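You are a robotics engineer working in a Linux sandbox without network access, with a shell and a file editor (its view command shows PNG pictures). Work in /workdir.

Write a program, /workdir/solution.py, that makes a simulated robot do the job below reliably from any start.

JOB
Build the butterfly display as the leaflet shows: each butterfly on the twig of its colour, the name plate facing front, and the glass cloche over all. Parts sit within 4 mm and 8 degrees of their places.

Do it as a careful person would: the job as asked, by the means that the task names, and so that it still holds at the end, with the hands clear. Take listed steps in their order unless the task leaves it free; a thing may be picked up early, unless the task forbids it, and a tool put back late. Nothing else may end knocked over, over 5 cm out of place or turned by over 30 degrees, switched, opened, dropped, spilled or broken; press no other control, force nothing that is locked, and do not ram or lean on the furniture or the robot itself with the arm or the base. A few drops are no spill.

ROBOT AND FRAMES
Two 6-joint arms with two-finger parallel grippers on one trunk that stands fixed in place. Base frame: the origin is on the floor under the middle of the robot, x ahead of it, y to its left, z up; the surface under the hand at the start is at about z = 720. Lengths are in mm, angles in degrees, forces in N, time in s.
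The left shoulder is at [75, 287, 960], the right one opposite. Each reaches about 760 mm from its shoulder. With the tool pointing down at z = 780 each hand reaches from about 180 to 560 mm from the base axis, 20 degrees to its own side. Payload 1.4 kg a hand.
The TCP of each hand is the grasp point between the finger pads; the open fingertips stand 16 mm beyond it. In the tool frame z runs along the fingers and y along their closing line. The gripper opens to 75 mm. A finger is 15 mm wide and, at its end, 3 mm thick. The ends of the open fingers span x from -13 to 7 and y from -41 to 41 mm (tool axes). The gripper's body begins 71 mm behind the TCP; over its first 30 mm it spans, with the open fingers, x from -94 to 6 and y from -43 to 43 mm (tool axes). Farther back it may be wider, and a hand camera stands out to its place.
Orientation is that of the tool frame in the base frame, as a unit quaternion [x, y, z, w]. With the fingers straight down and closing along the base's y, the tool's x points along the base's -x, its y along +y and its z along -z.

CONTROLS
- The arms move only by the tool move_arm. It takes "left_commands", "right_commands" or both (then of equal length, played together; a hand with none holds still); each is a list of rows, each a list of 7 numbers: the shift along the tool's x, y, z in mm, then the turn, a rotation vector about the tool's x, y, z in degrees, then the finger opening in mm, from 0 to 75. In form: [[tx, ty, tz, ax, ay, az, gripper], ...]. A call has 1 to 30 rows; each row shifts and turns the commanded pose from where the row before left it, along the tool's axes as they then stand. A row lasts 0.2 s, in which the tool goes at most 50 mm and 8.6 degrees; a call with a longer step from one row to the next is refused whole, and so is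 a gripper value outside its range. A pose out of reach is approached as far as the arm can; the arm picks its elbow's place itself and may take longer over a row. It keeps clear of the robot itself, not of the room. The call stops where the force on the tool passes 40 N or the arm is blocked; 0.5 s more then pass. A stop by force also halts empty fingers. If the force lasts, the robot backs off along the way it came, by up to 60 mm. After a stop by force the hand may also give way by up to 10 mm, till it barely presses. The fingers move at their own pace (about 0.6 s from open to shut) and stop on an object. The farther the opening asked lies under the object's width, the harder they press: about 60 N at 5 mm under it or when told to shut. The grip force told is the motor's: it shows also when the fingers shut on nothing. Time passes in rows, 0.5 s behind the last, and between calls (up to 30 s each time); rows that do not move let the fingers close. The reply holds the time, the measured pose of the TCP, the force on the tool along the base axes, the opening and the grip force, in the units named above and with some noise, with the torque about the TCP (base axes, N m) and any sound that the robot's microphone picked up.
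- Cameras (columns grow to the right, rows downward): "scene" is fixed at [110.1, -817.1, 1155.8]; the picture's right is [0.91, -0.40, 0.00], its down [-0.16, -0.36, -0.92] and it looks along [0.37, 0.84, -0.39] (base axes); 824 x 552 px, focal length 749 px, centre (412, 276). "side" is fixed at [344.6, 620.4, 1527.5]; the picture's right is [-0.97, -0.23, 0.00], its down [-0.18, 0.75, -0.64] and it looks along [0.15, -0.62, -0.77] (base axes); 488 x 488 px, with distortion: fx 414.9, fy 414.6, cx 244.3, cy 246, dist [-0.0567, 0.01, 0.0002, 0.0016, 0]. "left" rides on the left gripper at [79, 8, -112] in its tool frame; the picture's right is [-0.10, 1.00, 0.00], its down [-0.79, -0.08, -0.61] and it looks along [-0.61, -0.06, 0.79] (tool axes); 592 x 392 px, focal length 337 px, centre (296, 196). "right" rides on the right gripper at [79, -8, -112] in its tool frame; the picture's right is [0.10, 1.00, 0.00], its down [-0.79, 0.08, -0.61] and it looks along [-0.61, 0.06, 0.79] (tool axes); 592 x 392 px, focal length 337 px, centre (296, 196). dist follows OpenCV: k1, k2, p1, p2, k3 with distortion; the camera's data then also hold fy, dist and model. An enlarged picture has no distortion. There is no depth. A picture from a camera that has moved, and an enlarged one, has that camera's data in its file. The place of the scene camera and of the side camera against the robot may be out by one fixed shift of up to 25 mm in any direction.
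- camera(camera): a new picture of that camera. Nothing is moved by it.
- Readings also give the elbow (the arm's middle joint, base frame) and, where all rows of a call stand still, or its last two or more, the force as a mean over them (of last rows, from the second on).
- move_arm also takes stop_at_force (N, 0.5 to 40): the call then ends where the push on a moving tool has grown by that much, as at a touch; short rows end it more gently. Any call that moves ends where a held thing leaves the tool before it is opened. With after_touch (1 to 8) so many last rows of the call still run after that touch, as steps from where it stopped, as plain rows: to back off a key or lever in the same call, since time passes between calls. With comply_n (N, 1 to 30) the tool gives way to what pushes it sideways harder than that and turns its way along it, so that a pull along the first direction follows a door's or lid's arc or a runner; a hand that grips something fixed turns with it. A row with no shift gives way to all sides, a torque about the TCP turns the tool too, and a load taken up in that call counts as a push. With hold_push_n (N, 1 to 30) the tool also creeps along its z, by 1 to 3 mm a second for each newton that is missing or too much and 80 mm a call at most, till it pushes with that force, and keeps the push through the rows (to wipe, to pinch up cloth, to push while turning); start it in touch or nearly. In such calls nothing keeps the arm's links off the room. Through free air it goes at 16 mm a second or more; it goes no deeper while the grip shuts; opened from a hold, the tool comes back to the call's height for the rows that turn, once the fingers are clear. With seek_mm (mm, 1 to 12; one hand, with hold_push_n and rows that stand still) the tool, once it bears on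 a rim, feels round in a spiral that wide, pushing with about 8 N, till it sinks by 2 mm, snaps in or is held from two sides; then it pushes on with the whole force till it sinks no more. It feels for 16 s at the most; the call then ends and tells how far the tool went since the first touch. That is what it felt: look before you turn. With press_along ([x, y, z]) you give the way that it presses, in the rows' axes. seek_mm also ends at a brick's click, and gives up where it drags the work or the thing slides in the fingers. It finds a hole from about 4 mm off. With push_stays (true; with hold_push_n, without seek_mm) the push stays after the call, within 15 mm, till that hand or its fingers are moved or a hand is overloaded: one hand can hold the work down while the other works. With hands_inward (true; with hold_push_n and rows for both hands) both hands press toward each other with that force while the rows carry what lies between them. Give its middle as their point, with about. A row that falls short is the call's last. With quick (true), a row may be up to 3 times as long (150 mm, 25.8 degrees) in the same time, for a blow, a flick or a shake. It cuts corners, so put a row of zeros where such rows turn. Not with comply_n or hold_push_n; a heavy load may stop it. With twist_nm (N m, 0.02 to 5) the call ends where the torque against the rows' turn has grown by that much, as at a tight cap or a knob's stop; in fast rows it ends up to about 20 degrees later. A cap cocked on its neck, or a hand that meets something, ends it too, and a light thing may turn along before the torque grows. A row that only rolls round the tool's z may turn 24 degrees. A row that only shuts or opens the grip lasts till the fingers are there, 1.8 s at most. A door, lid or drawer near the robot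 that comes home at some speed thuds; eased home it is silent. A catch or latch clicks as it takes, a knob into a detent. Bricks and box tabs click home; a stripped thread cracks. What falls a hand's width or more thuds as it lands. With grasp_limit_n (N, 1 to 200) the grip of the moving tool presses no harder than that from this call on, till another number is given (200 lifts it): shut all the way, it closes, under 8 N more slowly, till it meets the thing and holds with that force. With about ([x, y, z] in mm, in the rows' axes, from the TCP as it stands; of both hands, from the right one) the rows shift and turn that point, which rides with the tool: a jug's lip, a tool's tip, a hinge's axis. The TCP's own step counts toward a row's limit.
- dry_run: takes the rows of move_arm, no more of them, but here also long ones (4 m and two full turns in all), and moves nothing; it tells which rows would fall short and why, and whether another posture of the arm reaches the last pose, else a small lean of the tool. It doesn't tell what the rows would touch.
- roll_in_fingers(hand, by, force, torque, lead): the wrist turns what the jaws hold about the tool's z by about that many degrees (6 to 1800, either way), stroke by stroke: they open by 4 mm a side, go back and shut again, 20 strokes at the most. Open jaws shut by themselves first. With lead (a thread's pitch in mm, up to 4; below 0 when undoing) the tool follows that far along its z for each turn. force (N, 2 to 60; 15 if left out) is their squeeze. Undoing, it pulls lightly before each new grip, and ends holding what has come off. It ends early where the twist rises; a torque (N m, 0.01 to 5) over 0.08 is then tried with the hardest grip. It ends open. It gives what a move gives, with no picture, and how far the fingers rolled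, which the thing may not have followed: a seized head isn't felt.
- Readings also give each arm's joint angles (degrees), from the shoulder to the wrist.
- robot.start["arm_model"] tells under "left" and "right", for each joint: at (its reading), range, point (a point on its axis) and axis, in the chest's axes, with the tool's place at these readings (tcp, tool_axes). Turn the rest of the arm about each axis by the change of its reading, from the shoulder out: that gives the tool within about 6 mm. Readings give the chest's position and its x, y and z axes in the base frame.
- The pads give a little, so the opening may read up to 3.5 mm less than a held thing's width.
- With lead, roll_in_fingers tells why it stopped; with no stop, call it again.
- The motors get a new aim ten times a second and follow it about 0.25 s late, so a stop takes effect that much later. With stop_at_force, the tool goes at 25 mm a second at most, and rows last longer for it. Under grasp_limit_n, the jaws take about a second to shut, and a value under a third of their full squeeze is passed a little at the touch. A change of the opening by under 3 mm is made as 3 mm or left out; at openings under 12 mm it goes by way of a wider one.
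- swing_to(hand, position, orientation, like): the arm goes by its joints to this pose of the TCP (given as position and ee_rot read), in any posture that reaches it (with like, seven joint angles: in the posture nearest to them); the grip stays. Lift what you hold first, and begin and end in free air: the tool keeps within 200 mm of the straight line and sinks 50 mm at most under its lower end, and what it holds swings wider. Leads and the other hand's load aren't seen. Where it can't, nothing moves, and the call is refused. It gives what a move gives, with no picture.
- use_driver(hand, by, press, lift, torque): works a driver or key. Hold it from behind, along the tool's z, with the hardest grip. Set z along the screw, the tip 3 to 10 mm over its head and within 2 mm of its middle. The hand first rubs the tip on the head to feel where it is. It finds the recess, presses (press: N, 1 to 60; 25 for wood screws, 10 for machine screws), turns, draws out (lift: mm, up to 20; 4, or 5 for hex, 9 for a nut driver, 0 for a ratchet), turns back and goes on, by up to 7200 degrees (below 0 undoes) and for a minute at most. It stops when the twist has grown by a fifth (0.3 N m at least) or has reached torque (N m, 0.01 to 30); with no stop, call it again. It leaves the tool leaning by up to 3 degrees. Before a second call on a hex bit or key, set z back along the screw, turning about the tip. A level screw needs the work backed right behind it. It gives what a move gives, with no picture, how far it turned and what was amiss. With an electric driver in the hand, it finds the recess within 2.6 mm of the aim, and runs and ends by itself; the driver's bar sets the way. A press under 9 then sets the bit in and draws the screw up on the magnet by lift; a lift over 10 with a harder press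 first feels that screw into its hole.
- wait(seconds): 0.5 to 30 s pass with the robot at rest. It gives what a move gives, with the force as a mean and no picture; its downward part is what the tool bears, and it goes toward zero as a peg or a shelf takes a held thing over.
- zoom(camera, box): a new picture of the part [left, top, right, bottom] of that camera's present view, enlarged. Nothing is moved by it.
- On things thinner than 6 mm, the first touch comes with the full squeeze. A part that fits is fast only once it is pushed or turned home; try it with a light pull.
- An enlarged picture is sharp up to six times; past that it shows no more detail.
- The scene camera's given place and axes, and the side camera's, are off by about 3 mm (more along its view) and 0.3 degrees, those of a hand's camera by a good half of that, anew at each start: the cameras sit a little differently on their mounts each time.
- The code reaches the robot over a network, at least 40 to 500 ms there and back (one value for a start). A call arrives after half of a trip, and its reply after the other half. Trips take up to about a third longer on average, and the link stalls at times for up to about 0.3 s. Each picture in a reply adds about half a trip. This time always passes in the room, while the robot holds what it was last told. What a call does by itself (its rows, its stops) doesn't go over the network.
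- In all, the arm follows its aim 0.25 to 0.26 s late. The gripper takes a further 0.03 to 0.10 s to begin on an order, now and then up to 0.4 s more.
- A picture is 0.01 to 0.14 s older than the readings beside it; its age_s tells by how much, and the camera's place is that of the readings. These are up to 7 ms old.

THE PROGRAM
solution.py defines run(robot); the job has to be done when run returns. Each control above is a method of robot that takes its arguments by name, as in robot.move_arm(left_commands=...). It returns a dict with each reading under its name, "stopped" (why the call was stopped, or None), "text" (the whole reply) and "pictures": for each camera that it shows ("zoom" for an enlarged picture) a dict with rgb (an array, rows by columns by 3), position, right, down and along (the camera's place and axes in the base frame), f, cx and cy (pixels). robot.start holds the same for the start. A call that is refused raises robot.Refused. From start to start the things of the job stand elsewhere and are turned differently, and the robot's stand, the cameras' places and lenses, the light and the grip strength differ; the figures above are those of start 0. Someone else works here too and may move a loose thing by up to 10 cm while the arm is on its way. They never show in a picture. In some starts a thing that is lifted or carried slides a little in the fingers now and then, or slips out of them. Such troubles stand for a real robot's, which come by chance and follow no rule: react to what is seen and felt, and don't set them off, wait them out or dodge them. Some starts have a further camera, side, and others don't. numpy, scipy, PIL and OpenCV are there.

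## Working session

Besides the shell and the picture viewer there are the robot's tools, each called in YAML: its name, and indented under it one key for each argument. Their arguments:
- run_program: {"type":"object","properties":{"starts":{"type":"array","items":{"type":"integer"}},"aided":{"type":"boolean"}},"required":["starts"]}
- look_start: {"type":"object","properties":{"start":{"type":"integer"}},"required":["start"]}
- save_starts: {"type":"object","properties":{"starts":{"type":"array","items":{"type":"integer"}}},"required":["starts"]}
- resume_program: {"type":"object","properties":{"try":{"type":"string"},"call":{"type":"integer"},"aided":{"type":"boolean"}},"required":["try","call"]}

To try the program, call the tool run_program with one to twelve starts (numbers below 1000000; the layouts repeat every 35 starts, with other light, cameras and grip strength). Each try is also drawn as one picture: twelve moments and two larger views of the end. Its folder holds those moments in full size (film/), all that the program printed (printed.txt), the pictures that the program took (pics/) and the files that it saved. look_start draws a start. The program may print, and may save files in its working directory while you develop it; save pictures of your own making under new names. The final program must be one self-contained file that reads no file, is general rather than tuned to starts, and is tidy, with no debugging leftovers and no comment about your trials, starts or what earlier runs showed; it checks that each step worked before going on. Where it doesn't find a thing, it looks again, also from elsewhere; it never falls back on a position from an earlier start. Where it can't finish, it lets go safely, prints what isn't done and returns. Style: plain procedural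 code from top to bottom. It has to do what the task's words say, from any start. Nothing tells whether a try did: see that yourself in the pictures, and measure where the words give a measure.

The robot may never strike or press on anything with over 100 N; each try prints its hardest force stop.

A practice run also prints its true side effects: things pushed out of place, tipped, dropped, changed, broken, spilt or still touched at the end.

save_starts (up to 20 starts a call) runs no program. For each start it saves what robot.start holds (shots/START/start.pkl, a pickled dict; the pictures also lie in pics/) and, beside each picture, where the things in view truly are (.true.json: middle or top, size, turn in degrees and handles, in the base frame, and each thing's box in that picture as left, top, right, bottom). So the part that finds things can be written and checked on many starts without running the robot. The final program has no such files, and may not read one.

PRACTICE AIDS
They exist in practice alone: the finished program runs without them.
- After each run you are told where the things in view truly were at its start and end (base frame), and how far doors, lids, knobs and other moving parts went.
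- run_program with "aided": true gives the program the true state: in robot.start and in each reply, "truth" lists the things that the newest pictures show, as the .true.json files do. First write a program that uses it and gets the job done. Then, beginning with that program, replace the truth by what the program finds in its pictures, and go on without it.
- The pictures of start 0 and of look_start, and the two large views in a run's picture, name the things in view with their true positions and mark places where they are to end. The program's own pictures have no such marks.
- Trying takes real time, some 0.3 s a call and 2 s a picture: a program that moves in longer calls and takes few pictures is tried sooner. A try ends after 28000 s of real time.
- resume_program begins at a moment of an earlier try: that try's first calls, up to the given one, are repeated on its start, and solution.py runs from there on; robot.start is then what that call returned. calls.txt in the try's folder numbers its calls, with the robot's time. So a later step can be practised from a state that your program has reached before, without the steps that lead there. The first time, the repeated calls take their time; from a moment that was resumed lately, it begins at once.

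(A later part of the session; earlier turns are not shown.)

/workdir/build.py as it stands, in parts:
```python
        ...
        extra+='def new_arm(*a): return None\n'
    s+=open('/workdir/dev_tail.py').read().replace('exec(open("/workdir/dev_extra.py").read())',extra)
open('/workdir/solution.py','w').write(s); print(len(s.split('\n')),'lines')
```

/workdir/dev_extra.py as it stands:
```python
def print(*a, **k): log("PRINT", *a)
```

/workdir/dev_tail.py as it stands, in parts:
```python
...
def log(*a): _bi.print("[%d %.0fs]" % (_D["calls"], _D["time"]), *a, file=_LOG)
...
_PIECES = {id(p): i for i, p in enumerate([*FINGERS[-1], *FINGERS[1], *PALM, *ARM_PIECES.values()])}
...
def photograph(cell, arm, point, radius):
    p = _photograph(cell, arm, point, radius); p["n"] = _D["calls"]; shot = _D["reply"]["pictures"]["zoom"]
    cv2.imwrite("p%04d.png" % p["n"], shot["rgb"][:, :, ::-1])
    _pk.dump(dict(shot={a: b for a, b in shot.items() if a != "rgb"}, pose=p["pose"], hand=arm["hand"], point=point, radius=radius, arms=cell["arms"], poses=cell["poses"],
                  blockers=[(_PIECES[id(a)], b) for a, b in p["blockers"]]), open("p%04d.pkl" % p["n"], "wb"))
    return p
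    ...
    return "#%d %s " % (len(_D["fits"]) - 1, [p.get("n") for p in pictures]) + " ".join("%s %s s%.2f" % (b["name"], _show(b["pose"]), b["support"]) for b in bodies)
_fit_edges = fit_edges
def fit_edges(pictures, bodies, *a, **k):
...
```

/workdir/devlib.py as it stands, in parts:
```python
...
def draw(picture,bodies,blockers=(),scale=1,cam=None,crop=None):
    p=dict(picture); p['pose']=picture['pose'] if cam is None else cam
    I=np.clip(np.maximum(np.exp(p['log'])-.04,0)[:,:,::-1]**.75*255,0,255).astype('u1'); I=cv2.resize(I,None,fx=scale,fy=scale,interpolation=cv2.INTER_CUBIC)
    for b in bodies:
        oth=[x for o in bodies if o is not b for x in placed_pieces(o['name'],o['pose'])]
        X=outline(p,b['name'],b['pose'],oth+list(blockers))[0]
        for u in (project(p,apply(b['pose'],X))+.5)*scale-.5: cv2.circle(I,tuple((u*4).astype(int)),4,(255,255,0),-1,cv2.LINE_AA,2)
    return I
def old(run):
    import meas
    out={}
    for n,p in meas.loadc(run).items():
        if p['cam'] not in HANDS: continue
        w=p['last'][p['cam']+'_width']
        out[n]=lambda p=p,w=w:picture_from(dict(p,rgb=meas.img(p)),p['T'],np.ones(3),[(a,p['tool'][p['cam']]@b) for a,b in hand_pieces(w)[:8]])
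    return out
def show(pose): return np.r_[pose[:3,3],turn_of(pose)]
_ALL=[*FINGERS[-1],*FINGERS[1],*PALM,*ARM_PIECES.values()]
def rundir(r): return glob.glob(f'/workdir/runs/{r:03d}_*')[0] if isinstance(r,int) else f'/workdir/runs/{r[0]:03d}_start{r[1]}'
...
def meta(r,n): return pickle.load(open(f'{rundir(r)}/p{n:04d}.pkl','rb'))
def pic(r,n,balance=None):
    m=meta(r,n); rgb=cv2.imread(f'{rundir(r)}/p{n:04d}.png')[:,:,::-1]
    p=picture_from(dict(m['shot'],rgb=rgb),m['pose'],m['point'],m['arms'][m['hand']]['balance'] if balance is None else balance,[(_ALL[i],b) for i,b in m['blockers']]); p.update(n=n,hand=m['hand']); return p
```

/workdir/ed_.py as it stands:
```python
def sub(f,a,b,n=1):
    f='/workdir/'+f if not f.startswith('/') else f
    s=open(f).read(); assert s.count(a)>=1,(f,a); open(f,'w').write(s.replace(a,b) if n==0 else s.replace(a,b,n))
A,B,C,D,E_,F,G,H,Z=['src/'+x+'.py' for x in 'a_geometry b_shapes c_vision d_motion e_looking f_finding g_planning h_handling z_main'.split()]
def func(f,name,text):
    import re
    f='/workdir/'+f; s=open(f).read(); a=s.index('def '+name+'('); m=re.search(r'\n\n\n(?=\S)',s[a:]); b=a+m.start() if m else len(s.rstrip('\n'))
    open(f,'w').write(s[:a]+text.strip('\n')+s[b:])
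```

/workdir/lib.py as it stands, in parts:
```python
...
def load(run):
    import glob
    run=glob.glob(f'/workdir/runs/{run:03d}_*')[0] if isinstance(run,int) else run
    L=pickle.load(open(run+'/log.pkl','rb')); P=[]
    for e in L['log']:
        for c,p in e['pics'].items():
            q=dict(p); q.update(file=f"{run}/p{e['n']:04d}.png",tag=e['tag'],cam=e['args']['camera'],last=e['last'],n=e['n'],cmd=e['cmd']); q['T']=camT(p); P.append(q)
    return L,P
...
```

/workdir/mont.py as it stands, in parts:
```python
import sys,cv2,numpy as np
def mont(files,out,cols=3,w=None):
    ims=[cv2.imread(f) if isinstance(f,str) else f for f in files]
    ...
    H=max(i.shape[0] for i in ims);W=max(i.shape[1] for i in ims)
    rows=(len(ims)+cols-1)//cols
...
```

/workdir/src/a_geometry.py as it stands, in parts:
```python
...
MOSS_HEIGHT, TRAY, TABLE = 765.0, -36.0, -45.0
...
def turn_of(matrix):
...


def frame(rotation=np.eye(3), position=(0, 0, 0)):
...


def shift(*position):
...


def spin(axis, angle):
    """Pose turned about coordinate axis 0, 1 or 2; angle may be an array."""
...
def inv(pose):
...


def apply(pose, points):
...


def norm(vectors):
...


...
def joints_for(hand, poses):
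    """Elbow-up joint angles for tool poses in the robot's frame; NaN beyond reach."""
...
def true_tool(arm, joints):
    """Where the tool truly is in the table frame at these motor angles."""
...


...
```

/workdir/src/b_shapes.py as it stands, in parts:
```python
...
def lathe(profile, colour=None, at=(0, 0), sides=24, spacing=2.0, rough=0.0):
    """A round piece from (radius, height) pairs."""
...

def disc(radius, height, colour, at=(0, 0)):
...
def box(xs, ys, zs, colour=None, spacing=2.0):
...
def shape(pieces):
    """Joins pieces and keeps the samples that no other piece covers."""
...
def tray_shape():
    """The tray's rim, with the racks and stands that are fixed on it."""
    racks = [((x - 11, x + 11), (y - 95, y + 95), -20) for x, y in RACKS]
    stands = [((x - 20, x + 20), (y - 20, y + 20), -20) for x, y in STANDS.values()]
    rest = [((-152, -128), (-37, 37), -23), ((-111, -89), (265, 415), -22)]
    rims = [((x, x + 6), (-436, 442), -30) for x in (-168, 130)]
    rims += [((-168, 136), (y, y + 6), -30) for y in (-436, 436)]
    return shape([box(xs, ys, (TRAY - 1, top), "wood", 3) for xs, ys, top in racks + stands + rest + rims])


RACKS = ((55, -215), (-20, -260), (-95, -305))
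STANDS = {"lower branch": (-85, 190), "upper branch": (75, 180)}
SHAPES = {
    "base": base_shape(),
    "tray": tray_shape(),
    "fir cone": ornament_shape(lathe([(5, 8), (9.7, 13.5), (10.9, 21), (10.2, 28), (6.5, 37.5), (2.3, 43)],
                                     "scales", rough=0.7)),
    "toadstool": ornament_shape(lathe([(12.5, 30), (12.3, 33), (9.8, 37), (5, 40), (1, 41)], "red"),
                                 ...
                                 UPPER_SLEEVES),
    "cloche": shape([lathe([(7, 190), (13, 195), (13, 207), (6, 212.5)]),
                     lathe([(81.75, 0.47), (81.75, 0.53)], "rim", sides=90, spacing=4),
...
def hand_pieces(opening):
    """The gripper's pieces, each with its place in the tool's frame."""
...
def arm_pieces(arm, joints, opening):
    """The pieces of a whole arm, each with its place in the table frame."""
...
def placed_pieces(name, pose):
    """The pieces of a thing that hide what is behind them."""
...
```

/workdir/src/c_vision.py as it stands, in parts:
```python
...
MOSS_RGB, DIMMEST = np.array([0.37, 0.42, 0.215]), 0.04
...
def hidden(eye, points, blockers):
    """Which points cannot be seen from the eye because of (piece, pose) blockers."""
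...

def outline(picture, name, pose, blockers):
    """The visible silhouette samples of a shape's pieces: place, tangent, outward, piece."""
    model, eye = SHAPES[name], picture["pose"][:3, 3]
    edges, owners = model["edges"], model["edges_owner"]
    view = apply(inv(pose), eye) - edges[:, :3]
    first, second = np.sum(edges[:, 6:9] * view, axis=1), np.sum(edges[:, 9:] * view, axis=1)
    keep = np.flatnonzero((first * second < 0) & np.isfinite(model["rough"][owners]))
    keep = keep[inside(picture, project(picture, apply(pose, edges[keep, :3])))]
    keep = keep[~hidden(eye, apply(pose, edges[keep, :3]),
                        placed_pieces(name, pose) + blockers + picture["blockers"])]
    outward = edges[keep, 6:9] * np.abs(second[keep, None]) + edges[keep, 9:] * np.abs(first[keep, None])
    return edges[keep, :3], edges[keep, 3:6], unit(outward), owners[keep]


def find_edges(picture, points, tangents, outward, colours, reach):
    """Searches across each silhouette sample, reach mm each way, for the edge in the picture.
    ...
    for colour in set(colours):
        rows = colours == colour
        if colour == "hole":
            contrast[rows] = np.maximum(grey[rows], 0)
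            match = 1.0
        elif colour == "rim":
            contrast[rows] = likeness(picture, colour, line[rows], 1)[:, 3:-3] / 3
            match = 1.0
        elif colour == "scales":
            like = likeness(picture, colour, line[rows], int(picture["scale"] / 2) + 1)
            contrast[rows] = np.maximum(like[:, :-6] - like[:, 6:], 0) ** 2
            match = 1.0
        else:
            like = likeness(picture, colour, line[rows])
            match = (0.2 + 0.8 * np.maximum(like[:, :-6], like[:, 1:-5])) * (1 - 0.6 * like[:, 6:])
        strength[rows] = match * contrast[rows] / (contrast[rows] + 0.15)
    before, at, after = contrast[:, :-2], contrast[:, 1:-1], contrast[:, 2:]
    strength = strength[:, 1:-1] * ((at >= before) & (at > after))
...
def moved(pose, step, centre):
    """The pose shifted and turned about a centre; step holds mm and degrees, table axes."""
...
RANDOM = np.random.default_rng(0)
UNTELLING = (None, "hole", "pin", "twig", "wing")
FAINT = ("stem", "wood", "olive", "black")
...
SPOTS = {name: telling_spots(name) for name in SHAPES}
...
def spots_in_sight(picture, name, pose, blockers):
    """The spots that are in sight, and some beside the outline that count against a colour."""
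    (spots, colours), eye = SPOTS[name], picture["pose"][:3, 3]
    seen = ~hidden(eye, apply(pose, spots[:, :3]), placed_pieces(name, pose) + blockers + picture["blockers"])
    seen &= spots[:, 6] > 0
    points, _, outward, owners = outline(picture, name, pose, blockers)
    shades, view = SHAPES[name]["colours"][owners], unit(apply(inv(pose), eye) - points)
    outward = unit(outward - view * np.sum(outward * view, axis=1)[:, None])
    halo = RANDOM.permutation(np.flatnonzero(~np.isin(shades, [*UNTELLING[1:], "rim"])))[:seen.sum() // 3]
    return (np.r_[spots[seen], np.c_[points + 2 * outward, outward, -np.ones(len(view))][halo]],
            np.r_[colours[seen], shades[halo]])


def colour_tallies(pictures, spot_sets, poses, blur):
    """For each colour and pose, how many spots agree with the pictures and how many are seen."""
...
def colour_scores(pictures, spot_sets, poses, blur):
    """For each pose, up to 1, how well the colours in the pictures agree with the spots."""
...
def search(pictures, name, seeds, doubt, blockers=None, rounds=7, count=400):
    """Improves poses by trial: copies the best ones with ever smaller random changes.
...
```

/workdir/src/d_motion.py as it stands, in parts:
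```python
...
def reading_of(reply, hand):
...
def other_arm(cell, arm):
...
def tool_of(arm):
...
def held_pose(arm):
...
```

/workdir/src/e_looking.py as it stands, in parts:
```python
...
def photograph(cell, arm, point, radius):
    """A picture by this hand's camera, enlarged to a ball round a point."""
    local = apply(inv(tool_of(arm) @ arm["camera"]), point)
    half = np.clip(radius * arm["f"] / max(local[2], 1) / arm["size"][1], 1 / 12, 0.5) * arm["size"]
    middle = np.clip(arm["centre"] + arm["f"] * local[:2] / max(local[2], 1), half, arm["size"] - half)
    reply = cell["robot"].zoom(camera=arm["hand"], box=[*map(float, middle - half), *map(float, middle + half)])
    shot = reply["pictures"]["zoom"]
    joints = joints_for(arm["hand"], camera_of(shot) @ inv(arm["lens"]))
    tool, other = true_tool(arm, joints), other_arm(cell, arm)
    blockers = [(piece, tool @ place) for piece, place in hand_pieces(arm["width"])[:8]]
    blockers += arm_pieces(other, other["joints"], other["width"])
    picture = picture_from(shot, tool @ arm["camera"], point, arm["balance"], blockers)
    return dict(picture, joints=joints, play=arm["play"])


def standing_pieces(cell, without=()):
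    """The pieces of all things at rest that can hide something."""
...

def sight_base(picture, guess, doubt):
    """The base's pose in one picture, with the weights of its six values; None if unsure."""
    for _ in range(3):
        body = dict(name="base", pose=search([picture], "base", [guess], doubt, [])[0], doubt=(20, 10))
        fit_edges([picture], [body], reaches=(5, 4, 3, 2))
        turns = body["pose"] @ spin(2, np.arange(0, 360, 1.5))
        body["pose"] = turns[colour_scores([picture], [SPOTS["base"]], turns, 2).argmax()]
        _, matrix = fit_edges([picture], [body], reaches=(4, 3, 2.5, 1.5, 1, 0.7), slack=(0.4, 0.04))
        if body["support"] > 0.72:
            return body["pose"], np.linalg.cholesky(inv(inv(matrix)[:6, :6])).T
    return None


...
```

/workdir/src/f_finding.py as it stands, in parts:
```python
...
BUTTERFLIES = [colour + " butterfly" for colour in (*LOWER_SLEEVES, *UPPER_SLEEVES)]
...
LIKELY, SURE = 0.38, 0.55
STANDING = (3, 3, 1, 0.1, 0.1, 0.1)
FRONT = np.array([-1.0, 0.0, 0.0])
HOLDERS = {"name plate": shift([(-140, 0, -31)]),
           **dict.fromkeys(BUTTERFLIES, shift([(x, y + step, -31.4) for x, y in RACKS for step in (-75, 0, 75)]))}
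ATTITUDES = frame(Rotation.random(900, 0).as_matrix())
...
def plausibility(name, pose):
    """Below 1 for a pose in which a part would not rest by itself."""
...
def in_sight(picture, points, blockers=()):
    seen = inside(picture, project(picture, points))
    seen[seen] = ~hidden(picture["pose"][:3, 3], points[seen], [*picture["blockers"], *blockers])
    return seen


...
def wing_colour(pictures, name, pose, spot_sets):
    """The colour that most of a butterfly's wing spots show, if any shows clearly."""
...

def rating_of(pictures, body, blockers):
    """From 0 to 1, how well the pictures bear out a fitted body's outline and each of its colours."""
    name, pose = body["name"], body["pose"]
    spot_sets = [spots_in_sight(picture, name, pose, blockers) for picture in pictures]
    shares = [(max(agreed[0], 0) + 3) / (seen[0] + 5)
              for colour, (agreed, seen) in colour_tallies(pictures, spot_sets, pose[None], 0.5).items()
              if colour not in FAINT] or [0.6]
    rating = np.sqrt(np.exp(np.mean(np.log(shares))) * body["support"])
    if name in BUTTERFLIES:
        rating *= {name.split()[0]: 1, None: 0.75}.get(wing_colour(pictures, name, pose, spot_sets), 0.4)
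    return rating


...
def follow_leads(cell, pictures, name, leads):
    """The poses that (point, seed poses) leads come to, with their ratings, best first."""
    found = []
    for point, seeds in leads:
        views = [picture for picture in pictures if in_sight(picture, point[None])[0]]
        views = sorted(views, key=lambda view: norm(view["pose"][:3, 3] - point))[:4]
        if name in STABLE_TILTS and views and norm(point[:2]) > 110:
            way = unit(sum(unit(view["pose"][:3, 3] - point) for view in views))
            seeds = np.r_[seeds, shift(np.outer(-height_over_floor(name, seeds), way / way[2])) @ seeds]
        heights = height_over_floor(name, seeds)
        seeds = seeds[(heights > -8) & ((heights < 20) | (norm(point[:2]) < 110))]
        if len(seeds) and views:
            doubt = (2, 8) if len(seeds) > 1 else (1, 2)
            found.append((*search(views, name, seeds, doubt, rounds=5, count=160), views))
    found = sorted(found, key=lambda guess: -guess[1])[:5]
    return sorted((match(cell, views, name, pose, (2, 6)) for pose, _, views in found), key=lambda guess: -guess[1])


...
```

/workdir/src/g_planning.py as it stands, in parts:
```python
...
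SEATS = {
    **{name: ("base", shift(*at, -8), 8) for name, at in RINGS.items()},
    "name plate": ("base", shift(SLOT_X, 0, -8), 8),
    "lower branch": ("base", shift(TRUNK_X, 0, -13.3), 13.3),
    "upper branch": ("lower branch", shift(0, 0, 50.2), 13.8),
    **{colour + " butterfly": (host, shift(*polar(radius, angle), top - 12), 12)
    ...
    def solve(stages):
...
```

View /workdir/v/a.png

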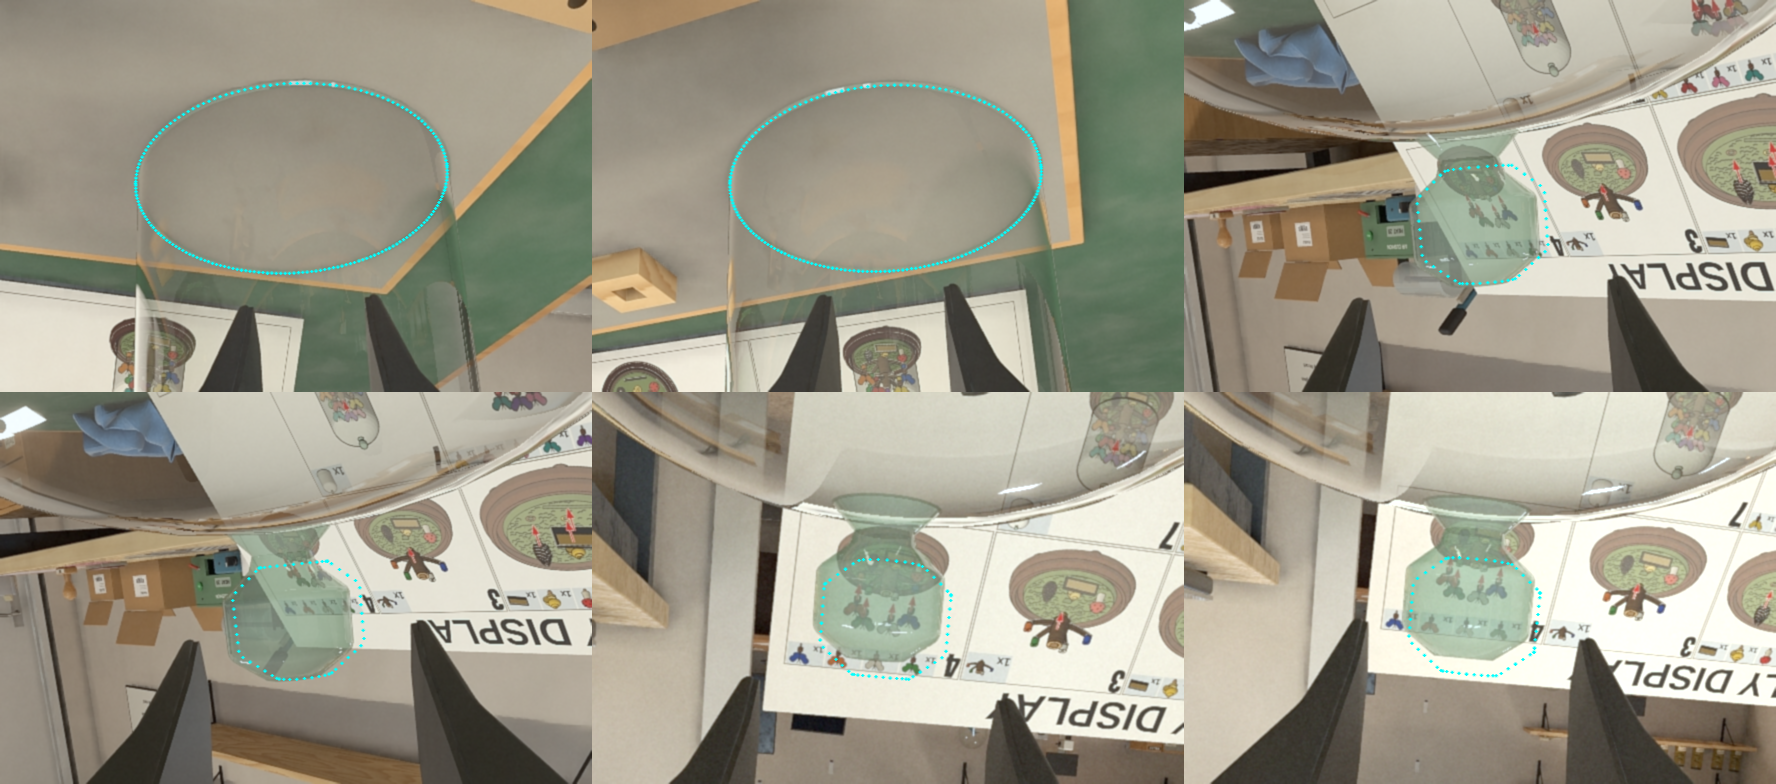

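```bash
cd /workdir && python3 - <<'E'
from ed_ import *
# knob and holes
sub(B,'lathe([(7, 190), (13, 195), (13, 207), (6, 212.5)]),','lathe([(7, 190), (13, 195), (13, 207), (6, 212.5)], "knob", rough=0.4),')
sub(C,'''        elif colour == "scales":
            like =''','''        elif colour == "knob":
            contrast[rows] = 2 * np.maximum(change[rows, :, 0] - change[rows, :, 1], 0)
            match = 1.0
        elif colour == "scales":
            like =''')
sub(C,'UNTELLING = (None, "hole", "pin", "twig", "wing")','UNTELLING = (None, "hole", "pin", "twig", "wing", "knob")')
sub(B,'''    return shape([box(xs, ys, (TRAY - 1, top), "wood", 3) for xs, ys, top in racks + stands + rest + rims])
''','''    holes = [disc(2.4, -20, "hole", at) for at in RACK_HOLES] + [box((-143, -137), (-28.5, 28.5), (-23.03, -22.97), "hole")]
    holes += [box((x - 6.9, x + 6.9), (y - 6.9, y + 6.9), (-20.03, -19.97), "hole") for x, y in STANDS.values()]
    return shape([box(xs, ys, (TRAY - 1, top), "wood", 3) for xs, ys, top in racks + stands + rest + rims] + holes)
''')
sub(B,'''STANDS = {''','''RACK_HOLES = [(x, y + step) for x, y in RACKS for step in (-75, 0, 75)]
STANDS = {''')
sub(F,'shift([(x, y + step, -31.4) for x, y in RACKS for step in (-75, 0, 75)])','shift([(*at, -31.4) for at in RACK_HOLES])')
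# own fingers ride with the camera
func(C,'picture_from','''
def picture_from(shot, pose, point, balance, fingers, other_arm):
    """A picture with its camera's pose, its pixels per mm at a point and what blocks its view.

    The fingers' pieces are placed in the camera's frame, the other arm's in the table frame.
    """
    rgb = cv2.GaussianBlur(shot["rgb"].astype(np.float32), (0, 0), 0.8) * np.float32(balance / 255)
    return dict(log=np.log(rgb + DIMMEST), pose=pose, f=shot["f"], centre=np.array([shot["cx"], shot["cy"]]) - 0.5,
                scale=shot["f"] / norm(point - pose[:3, 3]), fingers=fingers, other_arm=other_arm, maps={})
''')
sub(C,'''def outline(picture,''','''def unseen(picture, points, blockers):
    """Which points lie behind the blockers or the robot's hands in a picture."""
    fingers = [(piece, picture["pose"] @ place) for piece, place in picture["fingers"]]
    return hidden(picture["pose"][:3, 3], points, [*blockers, *fingers, *picture["other_arm"]])


def outline(picture,''')
sub(C,'''    keep = keep[~hidden(eye, apply(pose, edges[keep, :3]),
                        placed_pieces(name, pose) + blockers + picture["blockers"])]
''','''    keep = keep[~unseen(picture, apply(pose, edges[keep, :3]), placed_pieces(name, pose) + blockers)]
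''')
sub(C,'''    seen = ~hidden(eye, apply(pose, spots[:, :3]), placed_pieces(name, pose) + blockers + picture["blockers"])
    seen &= spots[:, 6] > 0
''','''    seen = ~unseen(picture, apply(pose, spots[:, :3]), placed_pieces(name, pose) + blockers) & (spots[:, 6] > 0)
''')
sub(F,'~hidden(picture["pose"][:3, 3], points[seen], [*picture["blockers"], *blockers])','~unseen(picture, points[seen], blockers)')
sub(E_,'''    tool, other = true_tool(arm, joints), other_arm(cell, arm)
    blockers = [(piece, tool @ place) for piece, place in hand_pieces(arm["width"])[:8]]
    blockers += arm_pieces(other, other["joints"], other["width"])
    picture = picture_from(shot, tool @ arm["camera"], point, arm["balance"], blockers)
''','''    fingers = [(piece, inv(arm["camera"]) @ place) for piece, place in hand_pieces(arm["width"])[:8]]
    other = other_arm(cell, arm)
    picture = picture_from(shot, true_tool(arm, joints) @ arm["camera"], point, arm["balance"], fingers,
                           arm_pieces(other, other["joints"], other["width"]))
''')
sub('dev_tail.py','''blockers=[(_PIECES[id(a)], b) for a, b in p["blockers"]])''','''blockers=[(_PIECES[id(a)], p["pose"] @ b) for a, b in p["fingers"]] + [(_PIECES[id(a)], b) for a, b in p["other_arm"]])''')
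sub('devlib.py',"[(_ALL[i],b) for i,b in m['blockers']])","[(_ALL[i],inv(m['pose'])@b) for i,b in m['blockers'][:8]],[(_ALL[i],b) for i,b in m['blockers'][8:]])")

# fit_edges has one body now
func(C,'fit_edges','''
def fit_edges(pictures, name, pose, doubt, blockers=(), reaches=(2.5, 1.5, 0.8, 0.6), slack=(0.7, 0.12)):
    """Fits a thing's pose within its doubt, and the cameras' within their slack, to the edges seen.

    Doubt and slack are in mm and degrees. Gives the pose, the share of its outline
    that was found, the pictures with their new camera poses and the information matrix.
    """
    model, views = SHAPES[name], [dict(picture) for picture in pictures]
    prior = np.concatenate([np.repeat(each, 6 // len(each)) for each in [doubt] + [slack] * len(views)]) ** -2.0
    total = np.zeros(len(prior))
    for index, reach in enumerate(reaches):
        if index % 2 == 0:
            outlines = [outline(view, name, pose, list(blockers)) for view in views]
        found = {}
        for k, (view, (points, tangents, outward, owners)) in enumerate(zip(views, outlines), 1):
            if len(points) > 3:
                planes, strength = find_edges(view, apply(pose, points), tangents @ pose[:3, :3].T,
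                                              outward @ pose[:3, :3].T, model["colours"][owners],
                                              reach + model["rough"][owners])
                found[k] = points, planes @ view["pose"][:3, :3], strength, model["rough"][owners]
        for _ in range(3):
            centres = [apply(pose, model["middle"])] + [view["pose"][:3, 3] for view in views]
            matrix, vector, good, count = np.diag(prior), prior * total, 0, 10
            for k, (points, planes, strength, rough) in found.items():
                points, planes = apply(pose, points), planes @ views[k - 1]["pose"][:3, :3].T
                misses = np.sum(planes * (points - centres[k]), axis=1)
                grain = 0.2 + rough + 0.5 * norm(centres[0] - centres[k]) / views[k - 1]["f"]
                weights = strength / (1 + (misses / np.maximum(0.3 * reach, 0.6 * grain)) ** 2) / grain ** 2
                slopes = np.zeros((len(points), len(prior)))
                for mover, sign in ((0, 1), (k, -1)):
                    slopes[:, 6 * mover:6 * mover + 6] = sign * np.c_[
                        planes, np.radians(np.cross(points - centres[mover], planes))]
                matrix, vector = matrix + slopes.T * weights @ slopes, vector + slopes.T @ (weights * misses)
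                good, count = good + np.sum((strength > 0.15) & (np.abs(misses) < 1.5 * grain)), count + len(points)
            steps = -np.linalg.solve(matrix, vector).reshape(-1, 6)
            total += steps.ravel()
            pose = moved(pose, steps[0], centres[0])
            for view, step, centre in zip(views, steps[1:], centres[1:]):
                view["pose"] = moved(view["pose"], step, centre)
    return dict(pose=pose, support=good / count, pictures=views, information=matrix)
''')
func(E_,'sight_base','''
def sight_base(picture, guess, doubt):
    """The base's pose in one picture, with the weights of its six values; None if unsure."""
    for _ in range(3):
        pose = search([picture], "base", [guess], doubt, [])[0]
        turns = fit_edges([picture], "base", pose, (20, 10), reaches=(5, 4, 3, 2))["pose"] @ spin(2, np.arange(0, 360, 1.5))
        pose = turns[colour_scores([picture], [SPOTS["base"]], turns, 2).argmax()]
        fit = fit_edges([picture], "base", pose, (20, 10), reaches=(4, 3, 2.5, 1.5, 1, 0.7), slack=(0.4, 0.04))
        if fit["support"] > 0.72:
            return fit["pose"], np.linalg.cholesky(inv(inv(fit["information"])[:6, :6])).T
    return None
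''')
func(F,'rating_of','''
def rating_of(name, fit, blockers):
    """From 0 to 1, how well the pictures bear out a fitted part's outline and each of its colours."""
    pictures, pose = fit["pictures"], fit["pose"]
    spot_sets = [spots_in_sight(picture, name, pose, blockers) for picture in pictures]
    shares = [(max(agreed[0], 0) + 3) / (seen[0] + 5)
              for colour, (agreed, seen) in colour_tallies(pictures, spot_sets, pose[None], 0.5).items()
              if colour not in FAINT] or [0.6]
    rating = np.sqrt(np.exp(np.mean(np.log(shares))) * fit["support"])
    if name in BUTTERFLIES:
        rating *= {name.split()[0]: 1, None: 0.75}.get(wing_colour(pictures, name, pose, spot_sets), 0.4)
    return rating
''')
func(F,'match','''
def match(cell, pictures, name, pose, doubt, slack=(0.9, 0.15)):
    """Fits a part near a pose to the pictures; gives its pose and a rating from 0 to 1."""
    blockers = standing_pieces(cell, [name])
    fits = [fit_edges(pictures, name, start, doubt, blockers, slack=slack)
            for start in (pose, search(pictures, name, [pose], doubt, blockers)[0])]
    return max(((fit["pose"], rating_of(name, fit, blockers)) for fit in fits), key=lambda guess: guess[1])


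def note_move(cell, name, change):
    """Notes that a thing has moved, and with it all that is seated on it."""
    cell["poses"][name] = change @ cell["poses"][name]
    for part in cell["done"]:
        if SEATS[part][0] == name and part in cell["poses"]:
            note_move(cell, part, change)


def registered(cell, pictures, host, blockers=()):
    """The pictures with their cameras placed by a host that they show; None if they do not show it.

    A branch may have turned in its socket; that is noted.
    """
    known, loose, fits = cell["poses"][host], host in STANDS, []
    blockers = standing_pieces(cell, [host]) + list(blockers)
    for reaches, yaw in itertools.product((NEAR, FAR), (0, -4, 4, -8, 8) if loose else (0,)):
        fit = fit_edges(pictures, host, known @ spin(2, yaw), (0.1, 0.1, 0.1, 0.3, 0.3, 2 if loose else 0.3),
                        blockers, reaches, (reaches[0] / 2, 0.15))
        fits.append((fit["support"] - 0.03 * (yaw != 0) - 0.05 * (reaches is FAR), fit))
        if fit["support"] > 0.78:
            break
    support, fit = max(fits, key=lambda each: each[0])
    if support < (0.5 if loose else 0.3):
        return None
    if loose:
        note_move(cell, host, known @ spin(2, turn_of(inv(known) @ fit["pose"])[2]) @ inv(known))
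    return [dict(view, pose=cell["poses"][host] @ inv(fit["pose"]) @ view["pose"]) for view in fit["pictures"]]
''')
sub(F,'''STANDING = (3, 3, 1, 0.1, 0.1, 0.1)
''','''STANDING, TIGHT = (3, 3, 1, 0.1, 0.1, 0.1), (0.3, 0.04)
NEAR, FAR = (2.5, 1.5, 0.8, 0.6), (8, 6, 4, 2.5, 1.5, 0.8)
''')
sub(F,'''    return sorted((match(cell, views, name, pose, (2, 6)) for pose, _, views in found), key=lambda guess: -guess[1])
''','''    found = [match(cell, views, name, pose, (2, 6)) for pose, _, views in found]
    return sorted(((pose, rating * plausibility(name, pose)) for pose, rating in found), key=lambda guess: -guess[1])
''')
E
cat pl2.py | head -60; grep -n "plate" runs/017_start18/log.txt | cut -c1-200 | head -30
```

```text
from devlib import *
def desc(T):
    y=heading(T[:,1])-90; d=spin(2,-y)@T
    return '%s y%.0f p%.0f'%((T@[0,0,12,1])[:3].round().astype(int),wrap(y),np.degrees(np.arctan2(d[0,2],-d[2,2])))
ORDER=['fir cone','snail','toadstool','name plate','lower branch']+[c+' butterfly' for c in('blue','white','green','orange')]+['upper branch']+[c+' butterfly' for c in('pink','yellow','purple','teal','red')]+['cloche']
def solve_part(cell,name,verbose=True):
    P=cell['poses']; out=[]; ok=False
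    for k in range(4):
        t=time.time()
        try: m=plan(cell,name)
        except Trouble as e: out.append(name[:4]+' FAIL %.0fs'%(time.time()-t)); break
        out.append('%s %.0f%s %s'%(name[:4],m['merit']+20,m['hand'][0],desc(m['tool']))+('' if m['final'] else ' ->STOP%s t%.0f'%(middle_of(name,m['end']).round(),tilt_of(m['end'])))+(' %.0fs'%(time.time()-t) if time.time()-t>3 else ''))
        P[name]=m['end']
        if m['final']: ok=True; break
    P[name]=seat_of(cell,name); return ok,out
if __name__=='__main__':
  for s in map(int,sys.argv[1:]):
    cell=pickle.load(open(f'v/cell{s}.pkl','rb')); t=time.time(); out=[]
    for name in ORDER: out+=solve_part(cell,name)[1]
    print(s,'%.0fs'%(time.time()-t),' | '.join(out).replace('  ',' ').replace('[ ','['))
6:[75 112s] guesses name plate [0.72 0.68 0.63 0.61 0.55 0.44] (array([-140.,    2.,  -17.]), 'tilt 5')
127:[351 548s] ===== name plate
128:[356 559s] match #493 [354, 356] name plate [-138.7    2.4  -33.    -0.2   -0.1   -0.1] d[ 1.5 -0.6 -1.7 -5.2 -2.  -4.7] r0.74 s[0.78] (0.1s)
130:[356 559s] is_seated name plate False [-78.8   1.4 -24.9  -0.3  -0.3   0. ] (0.0s)
131:[356 559s] plan name plate merit -4 right [ 0  1 19] y90 p10  (0.1s)
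132:[359 565s] match #495 [359] name plate [-144.4    2.1  -32.8   -0.2    2.5    0.4] d[-5.7 -0.3  0.2 -0.   2.5  0.4] r0.57 s[0.85] (0.0s)
133:[361 567s] match #496 [361] name plate [-144.8    2.3  -32.7   -1.     2.9    0.6] d[-0.4  0.2  0.  -0.8  0.5  0.3] r0.62 s[0.76] (0.0s)
135:[372 582s] match #498 [371, 372] name plate [-60.    1.7  14.6   1.   -2.6  -0.3] d[ 0.  -0.2  0.7  0.9 -2.5 -0.2] r0.63 s[0.67 0.83] (0.1s)
136:[378 588s] match #501 [377, 378] name plate [-62.6   4.5   1.3  -0.2   3.3   0.9] d[-2.2  4.3 -2.  -0.2  2.9  1. ] r0.61 s[0.62 0.46] (0.1s)
137:[382 592s] match #503 [381, 382] name plate [-58.8   0.3   5.7  -1.4  -0.9  -8. ] d[ 0.7  0.9  0.7 -1.6 -1.2 -8.2] r0.60 s[0.48 0.82] (0.1s)
138:[388 598s] match #504 [387, 388] name plate [-60.7  -0.4   2.7  -2.5   3.3  -1.3] d[-0.2 -0.   0.5 -2.3  2.8 -1. ] r0.56 s[0.51 0.76] (0.1s)
139:[392 602s] match #507 [391, 392] name plate [-56.5   3.7   3.7  -1.8  -1.   -5.6] d[ 3.3  1.7  0.6 -2.2 -1.1 -5.7] r0.58 s[0.5  0.51] (0.1s)
142:[428 647s] PRINT name plate: it does not go in; trying again
143:[430 650s] plan name plate merit 0 right [-1 -8 17] y104 p15  (0.0s)
144:[436 655s] match #509 [435, 436] name plate [-60.1   1.3  14.5  -1.2   2.3   4.9] d[-0.4 -0.4  0.9 -1.4  2.3  4.8] r0.51 s[0.46 0.66] (0.1s)
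145:[442 661s] match #510 [441, 442] name plate [-60.8   2.1   3.7  -0.6   2.2  -0.8] d[ 0.1 -0.8 -1.1 -0.9  2.2 -0.8] r0.53 s[0.47 0.58] (0.1s)
146:[448 667s] match #512 [447, 448] name plate [-61.4   2.8   5.8  -0.3   0.4  -0.6] d[ 0.1 -0.8 -0.5 -0.3  0.1 -0.6] r0.43 s[0.48 0.76] (0.1s)
149:[475 700s] PRINT name plate: it does not go in; trying again
150:[477 703s] plan name plate merit 1 right [-3 -7 18] y101 p17  (0.0s)
151:[483 708s] match #515 [482, 483] name plate [-61.8   2.6  12.4  -0.5  -1.1  -1.2] d[ 0.9  0.3 -0.4 -0.8 -1.3 -1. ] r0.57 s[0.45 0.76] (0.1s)
152:[486 711s] match #517 [485, 486] name plate [-62.9   7.    5.3  -1.4  -3.3  -2.2] d[ 0.6  3.6  1.7 -1.2 -3.6 -2.5] r0.62 s[0.54 0.53] (0.1s)
153:[489 713s] match #518 [488, 489] name plate [-62.5   2.9   5.1   0.9   1.1  -1.7] d[ 0.6 -0.2  0.4  0.3  1.2 -1.6] r0.45 s[0.48 0.59] (0.1s)
156:[528 761s] PRINT name plate: it does not go in; trying again
157:[530 764s] plan name plate merit -4 right [ -3 -11  16] y106 p19  (0.0s)
158:[536 769s] match #521 [535, 536] name plate [-61.8   1.5  11.6 -10.3  -2.9  -2. ] d[  1.4  -2.7  -1.9 -11.   -2.8  -2.4] r0.52 s[0.4  0.46] (0.1s)
160:[536 769s] PRINT name plate: it has turned in the fingers; trying again
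161:[538 773s] plan name plate merit -27 right [ -3 -12  16] y107 p30 STOP [-140.    0.  -31.    0.    0.    0.] (0.0s)
162:[544 780s] match #522 [543, 544] name plate [-139.1    3.8   -9.3    2.2   -3.3    1.4] d[ 0.   3.  -0.1  1.8 -2.9  1.5] r0.41 s[0.28 0.24] (0.1s)
163:[548 786s] match #525 [547, 548] name plate [-142.7   -0.5  -17.9   -5.1    1.2    1.8] d[-2.1 -0.6  0.2 -5.3  1.   1.7] r0.41 s[0.28 0.21] (0.1s)
164:[551 789s] match #527 [550, 551] name plate [-139.5   -4.3  -20.    -6.6   -3.7    3.3] d[-0.2 -3.8 -1.9 -6.2 -3.8  3.6] r0.44 s[0.33 0.19] (0.1s)
```

```bash
cd /workdir && cat > t.py <<'E'
from devlib import *
r=(17,18)
for ns in [(371,372),(377,378),(381,382),(387,388),(391,392),(435,436),(441,442),(447,448),(482,483),(485,486),(488,489),(535,536)]:
    P=[pic(r,n) for n in ns]; m=meta(r,ns[0]); cell=dict(poses=dict(m['poses'],base=np.eye(4)),done=[])
    arm=[a for a in m['arms'].values() if a['holds']][0]; before=held_pose(arm); t=time.time()
    V=registered(cell,P,'base',placed_pieces(arm['holds'],before))
    if V is None: print(ns,None); continue
    ds=[apply(v['pose']@inv(p['pose']),before[:3,3])-before[:3,3] for v,p in zip(V,P)]
    sup=[fit_edges([v],'base',np.eye(4),(.1,.1),standing_pieces(cell,['base'])+placed_pieces(arm['holds'],before),slack=TIGHT)['support'] for v in V]
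    pose,ra=match(cell,V,arm['holds'],shift(ds[1])@before,(2,4),TIGHT)
    print(ns,'%.1fs'%(time.time()-t),ds[0].round(1),ds[1].round(1),np.round(sup,2),'q',arm['joints'].round(0),'part',show(pose).round(1),'%.2f'%ra)
E
python3 t.py | sed 's/  */ /g'
```

```text
(371, 372) 0.1s [ 0.4 0.3 -0.2] [-0.1 -1.7 1.2] [0.79 0.8 ] q [ 32. 59. 52. 59. 8. -62.] part [-58.7 0.5 15.3 0.9 -5.2 -0.5] 0.62
(377, 378) 0.2s [ 1.1 0.4 -0.4] [-5.6 0.9 0.4] [0.75 0.77] q [ 32. 64. 44. 65. 9. -62.] part [-66.9 3.6 3. 0.1 3.1 0.9] 0.70
(381, 382) 0.1s [ 0.7 0.5 -0.3] [ 0.1 -2.5 1.4] [0.65 0.88] q [ 31. 59. 53. 58. 8. -62.] part [-59. -3.9 6.5 0.5 -0.3 -0.2] 0.68
(387, 388) 0.1s [ 0.7 0.5 -0.3] [-0.1 -2.1 1.4] [0.77 0.81] q [ 31. 60. 52. 60. 10. -70.] part [-58.3 -2.1 3.8 -1.5 -1.2 -0.8] 0.58
(391, 392) 0.2s [-4.1 5. -0.8] [ 3.5 -3.9 2.2] [0.54 0.75] q [ 31. 54. 63. 51. 11. -72.] part [-54.2 -2.2 1.7 -1.3 -0. -5.1] 0.49
(435, 436) 0.2s [ 0.5 0.2 -0.2] [ 4.3 -4.2 2.4] [0.88 0.73] q [ 30. 53. 63. 54. 14. -78.] part [-60.8 -3.6 15.9 2.6 3.2 14.3] 0.51
(441, 442) 0.2s [-6.6 3.2 -1.7] [ 3.9 -4.1 1.5] [0.51 0.77] q [ 30. 50. 71. 44. 13. -73.] part [-59.1 -5.5 0.9 -1.5 -5. -3.7] 0.58
(447, 448) 0.1s [ 0.9 -0. -0.4] [ 4.2 -4.2 2.4] [0.75 0.78] q [ 30. 48. 75. 41. 13. -73.] part [-59.9 0.5 7.2 -0.5 -1. -0.4] 0.51
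(482, 483) 0.2s [ 0.8 -0.2 -0.6] [ 4. -2.9 2.3] [0.86 0.75] q [ 30. 46. 76. 41. 14. -74.] part [-61.7 -1.6 14.7 2.9 -4.9 9. ] 0.61
(485, 486) 0.1s [-6.6 2.9 -2.4] [ 3.9 -2.7 1.5] [0.52 0.68] q [ 30. 48. 75. 42. 15. -76.] part [-63.6 1.8 1.7 0.3 2.6 0.5] 0.48
(488, 489) 0.2s [-5. 2.5 -2.1] [ 4. -2.9 1.7] [0.45 0.69] q [ 28. 50. 71. 46. 19. -79.] part [-58.2 -0.3 6.6 1.3 0.3 -1.6] 0.48
(535, 536) 0.1s [ 1.6 1.7 -0.5] [ 4.3 -3.7 2.6] [0.85 0.76] q [ 28. 49. 71. 47. 18. -81.] part [-60. 0.6 15.9 1.7 1.2 1.6] 0.48
```

```bash
cd /workdir && cat > t.py <<'E'
from devlib import *
r=(17,18); L=pickle.load(open(rundir(r)+'/log.pkl','rb'))
for c,h,k,rep,cmd in L['moves']:
    if h=='right' and c in (368,369,370,374,375,376,380,386,390,434,446,481):
        T=reading_of(rep,h); print(c,joints_for(h,T).round(1),np.array(rep['right_joint angles']),np.array(rep['right_elbow']),np.array(rep['right_contact_force']),np.array(rep['chest position']))
m=meta(r,372)
for h,a in m['arms'].items(): print(h,a['offsets'],show(a['mount']),show(inv(a['lens'])@a['camera']))
E
python3 t.py | sed 's/  */ /g'; grep calibrate runs/017_start*/log.txt | sed 's/  */ /g; s/array//g; s/runs.017_//; s/log.txt//' | cut -c1-200
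```

```text
368 [ 32.1 58.3 51.7 60. 8.1 -61.7] [ 32.1 58.4 0. 51.5 60.2 81.9 -61.7] [ 267. -169.9 1099. ] [-8.8 -5.4 -1.5] [ 0.1 0.1 960.1]
369 [ 32.1 58.6 52.3 59. 8. -61.6] [ 32.1 58.6 0. 52.2 59.1 81.9 -61.7] [ 267.9 -170. 1097.9] [0.7 1.5 0.8] [ 0.1 0.1 960.1]
374 [ 31.6 64.9 41.9 66.1 8.9 -62.6] [ 31.6 65. 0. 41.8 66.2 81.1 -62.6] [ 281. -164.1 1072.2] [-11.9 -6.8 -0.8] [ 0.1 0.1 960.1]
375 [ 31.9 65.1 42.5 65.6 8.6 -61.9] [ 31.9 65. 0. 42.7 65.5 81.4 -61.9] [ 280. -163. 1072.] [1.9 1.5 0.1] [ 0.1 0.1 960.1]
376 [ 31.9 64.4 43.7 65. 8.8 -62.2] [ 31.8 64.4 0. 43.6 65.1 81.2 -62.3] [ 278.8 -164. 1074. ] [-10.1 -6.5 0.4] [ 0.1 0.1 960.1]
380 [ 31.5 59.1 53. 58.1 7.5 -61.7] [ 31.5 59.1 0. 53.1 58. 82.5 -61.7] [ 270.1 -170.8 1095.9] [ 8.2 5.7 -1. ] [ 0.1 0.1 960.1]
386 [ 30.9 59.9 52.2 60. 9.9 -70. ] [ 30.9 60. 0. 52. 60.2 80.1 -70. ] [ 273. -172. 1092.1] [-9.8 -5.9 -0.1] [ 0.1 0.1 960.1]
390 [ 30.7 54.4 62.7 51.1 10.9 -71.5] [ 30.7 54.5 0. 62.5 51.2 79.2 -71.4] [ 262.2 -180.1 1112.9] [ 2. 1.1 -0.2] [ 0.1 0.1 960.1]
446 [ 30.4 47.7 75.2 40.8 13.1 -73.4] [ 30.4 47.6 0. 75.3 40.7 76.9 -73.4] [ 245.1 -190.9 1138.1] [-0.2 -0.1 -0.5] [ 0.1 0.1 960.1]
left [ 0.79 0.68 0.16 -0.04 3.36 -2.85] [-547.26 63.98 -767.23 0.15 -1.36 -2.64] [ 2.1 0.36 -2.93 0.01 0.01 -0.12]
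right [ 1.14 -0.15 -0.18 4.49 0.84 3.43] [-534.92 48.1 -774.76 -0.33 -0.27 -1.8 ] [ 0.49 2.28 4.42 -0.01 -0.22 -0.14]
start0/:[25 41s] calibrate ('right', ([-0.07, -0.18, 0.52, -1.25, 1.03, 0.04]), ([-486.89, 45.93, -765.17, -0.02, -0.62, 0.12]), ([ 1.51, 0.09, -0.7 , -0.17, -0.05, -0.11])) (43.8s)
start0/:[46 74s] calibrate ('left', ([ 0.21, 0.21, -0.14, 0.96, -1.74, -0.31]), ([-479.03, 52.88, -766.96, 0.25, -0.68, 0.61]), ([ 0.26, -0.29, -0.52, -0.12, 0.04, 0.01])) (34.4s)
start15/:[27 43s] calibrate ('right', ([-1.08, -0.46, -0.24, -2.21, -2. , -4.06]), ([-488.21, 98.5 , -766.83, -0.28, -0.11, 1.68]), ([ 0.37, 1.42, 0.09, -0.11, 0.03, -0.04])) (42.9s)
start15/:[48 72s] calibrate ('left', ([-1.24, 0.01, 0.31, 0.59, -1.05, 1.34]), ([-447.9 , 103.02, -767.49, 0.14, -0.64, 1.28]), ([ 1. , 0.54, -0. , -0.11, 0.02, -0. ])) (31.9s)
start18/:[25 39s] calibrate ('right', ([ 1.14, -0.15, -0.18, 4.49, 0.84, 3.43]), ([-534.92, 48.1 , -774.76, -0.33, -0.27, -1.8 ]), ([ 0.49, 2.28, 4.42, -0.01, -0.22, -0.14])) (35.6s)
start18/:[46 66s] calibrate ('left', ([ 0.79, 0.68, 0.16, -0.04, 3.36, -2.85]), ([-547.26, 63.98, -767.23, 0.15, -1.36, -2.64]), ([ 2.1 , 0.36, -2.93, 0.01, 0.01, -0.12])) (31.6s)
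start2/:[27 41s] calibrate ('right', ([ 0.66, 0.37, 0.18, 0.61, -0.07, 1.81]), ([-479.95, 101.99, -770.3 , -0.09, -1.35, -2.22]), ([ 0.65, 1.84, 1.72, 0.11, -0.07, -0.06])) (43.2s)
start2/:[48 64s] calibrate ('left', ([ 0.61, -0.13, 0.04, 1.55, -0.22, -1.81]), ([-495.59, 108.11, -767.77, -0. , -0.63, -2.31]), ([ 1.54, -0.13, 0.61, -0.01, 0.2 , 0.04])) (27.9s)
start7/:[25 47s] calibrate ('right', ([ 2.9 , -0.39, 0.4 , 3.46, -1.66, 1.49]), ([-382.8 , 166.93, -768.11, 0.29, -0.39, -2.57]), ([ 2.69, 1.26, 1.49, -0.01, -0.01, -0.07])) (42.3s)
start7/:[46 80s] calibrate ('left', ([ 2.91, -0.3 , -0.27, -2.93, -2.68, -1.96]), ([-440.93, 174.74, -764. , 0.4 , -0.02, -2.6 ]), ([ 1.9 , -0.94, -3.36, 0.12, 0.13, -0.02])) (35.7s)
start9/:[30 49s] calibrate ('right', ([ 0.18, -0.32, 0.72, -1.64, 1.01, -1.41]), ([-421.17, 158.32, -765.3 , 0.09, -0.64, -0.18]), ([-0.28, 2.16, 0.07, 0.12, 0.07, 0.04])) (43.0s)
start9/:[51 75s] calibrate ('left', ([ 0. , -0.05, 0.28, -1.56, 0.94, 0.19]), ([-422.92, 175.32, -765.82, 0.98, -0.69, -0.5 ]), ([ 1.1 , -0.3 , -5.23, -0.11, 0.03, -0.03])) (28.7s)
```

```bash
cd /workdir && python3 - <<'E'
from ed_ import *
func(F,'registered','''
def host_fit(pictures, host, pose, blockers, reaches=NEAR):
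    """Fits the cameras to a host that stands at a pose; a branch may have turned in its socket."""
    return fit_edges(pictures, host, pose, (0.1, 0.1, 0.1, 0.3, 0.3, 2 if host in STANDS else 0.3),
                     blockers, reaches, (reaches[0] / 2, 0.15))


def registered(cell, pictures, host, blockers=()):
    """The pictures with their cameras placed by a host that they show; None if they do not show it."""
    known, blockers = cell["poses"][host], standing_pieces(cell, [host]) + list(blockers)
    yaws, enough, fits = ((0, -4, 4, -8, 8), 0.5, []) if host in STANDS else ((0,), 0.35, [])
    for picture in pictures:
        best = dict(support=enough, pose=known, pictures=[picture])
        for reaches, yaw in itertools.product((NEAR, FAR), yaws):
            if best["support"] < 0.72:
                fit = host_fit([picture], host, known @ spin(2, yaw), blockers, reaches)
                fit["support"] -= 0.04 * (yaw != 0) + 0.12 * (reaches is FAR)
                best = max(best, fit, key=lambda each: each["support"])
        fits.append(best)
    best = max(fits, key=lambda each: each["support"])
    if best["support"] == enough:
        return None
    fit = host_fit([each["pictures"][0] for each in fits], host, best["pose"], blockers)
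    if host in STANDS:
        note_move(cell, host, known @ spin(2, turn_of(inv(known) @ fit["pose"])[2]) @ inv(known))
    return [dict(view, pose=cell["poses"][host] @ inv(fit["pose"]) @ view["pose"]) for view in fit["pictures"]]
''')
E
cat > t.py <<'E'
from devlib import *
r=(17,18); ims=[]
for ns in [(371,372),(377,378),(381,382),(387,388),(391,392),(435,436),(441,442),(447,448),(482,483),(485,486),(488,489),(535,536)]:
    P=[pic(r,n) for n in ns]; m=meta(r,ns[0]); cell=dict(poses=dict(m['poses'],base=np.eye(4)),done=[])
    arm=[a for a in m['arms'].values() if a['holds']][0]; t=time.time()
    if ns[0]==371: held=arm['held']
    before=tool_of(arm)@held
    V=registered(cell,P,'base',placed_pieces(arm['holds'],before))
    if V is None: print(ns,None); continue
    ds=[apply(v['pose']@inv(p['pose']),before[:3,3])-before[:3,3] for v,p in zip(V,P)]
    sup=[fit_edges([v],'base',np.eye(4),(.1,.1),standing_pieces(cell,['base'])+placed_pieces(arm['holds'],before),slack=TIGHT)['support'] for v in V]
    V[0]['other_arm']=[(a,shift(ds[1])@b) for a,b in V[0]['other_arm']]
    pose,ra=match(cell,V,arm['holds'],shift(ds[1])@before,(2,4),TIGHT)
    print(ns,'%.1fs'%(time.time()-t),ds[0].round(1),ds[1].round(1),np.round(sup,2),'part',show(inv(shift(ds[1])@before)@pose).round(1),'%.2f'%ra)
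    if ns[0] in (371,377,435): ims.append([draw(v,[dict(name='name plate',pose=pose),dict(name='base',pose=np.eye(4))],standing_pieces(cell,['base'])) for v in V])
cv2.imwrite('v/a.png',np.hstack([np.vstack(i) for i in ims]))
E
python3 t.py | sed 's/  */ /g'
```

```text
(371, 372) 0.2s [ 0.4 0.4 -0.2] [-0.1 -1.8 1.6] [0.79 0.82] part [ 1.4 0.5 -0.2 0.8 -5.2 -0.5] 0.62
(377, 378) 0.2s [ 1. 0.6 -0.3] [-5.6 0.9 0.4] [0.76 0.77] part [-0.8 2.2 0. 0.7 0.2 0.8] 0.72
(381, 382) 0.2s [ 0.8 0.5 -0.3] [ 0.2 -2.6 1.7] [0.65 0.85] part [-1.6 3.6 -1.5 0.9 -0.4 0.3] 0.69
(387, 388) 0.2s [ 0.8 0.5 -0.3] [-0.1 -2.4 2. ] [0.61 0.81] part [-1.4 2.6 -0.6 0.3 -0. 0.4] 0.65
(391, 392) 0.2s [ 0.8 0.7 -0.3] [ 3.6 -3.9 2.7] [0.64 0.82] part [-1.6 3.6 -1.3 0.4 0.2 0.2] 0.68
(435, 436) 0.2s [ 0.3 0.3 -0.2] [ 4.3 -4.3 2.7] [0.88 0.74] part [-1.7 2.2 -0.4 -3.1 0.5 0.2] 0.71
(441, 442) 0.2s [ 0.6 0.2 -0.3] [ 4. -4.4 2.4] [0.66 0.81] part [-1.7 1.6 -0.5 -3.1 0.3 0.3] 0.72
(447, 448) 0.1s [ 0.6 0.4 -0.2] [ 4.2 -4.3 2.5] [0.75 0.79] part [-1.9 2.1 -0.4 -3.3 0.5 0.2] 0.73
(482, 483) 0.2s [ 0.4 0.2 -0.5] [ 4. -2.9 2.2] [0.87 0.73] part [-1.9 1.5 -0. -3.5 0.6 0.3] 0.71
(485, 486) 0.2s [ 0.5 0.1 -0.5] [ 4. -2.9 2.3] [0.72 0.68] part [-1.9 1.1 0.4 -4.1 0.7 0.2] 0.72
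(488, 489) 0.2s [ 0.4 0.2 -0.4] [ 4.2 -3. 2.4] [0.73 0.74] part [-1.6 0.7 0.1 -3.6 0.4 -0.1] 0.66
(535, 536) 0.2s [ 1.5 1.8 -0.5] [ 4.3 -3.8 2.8] [0.88 0.75] part [-1.8 0.3 0.2 -6.1 0.9 -0.2] 0.54
```

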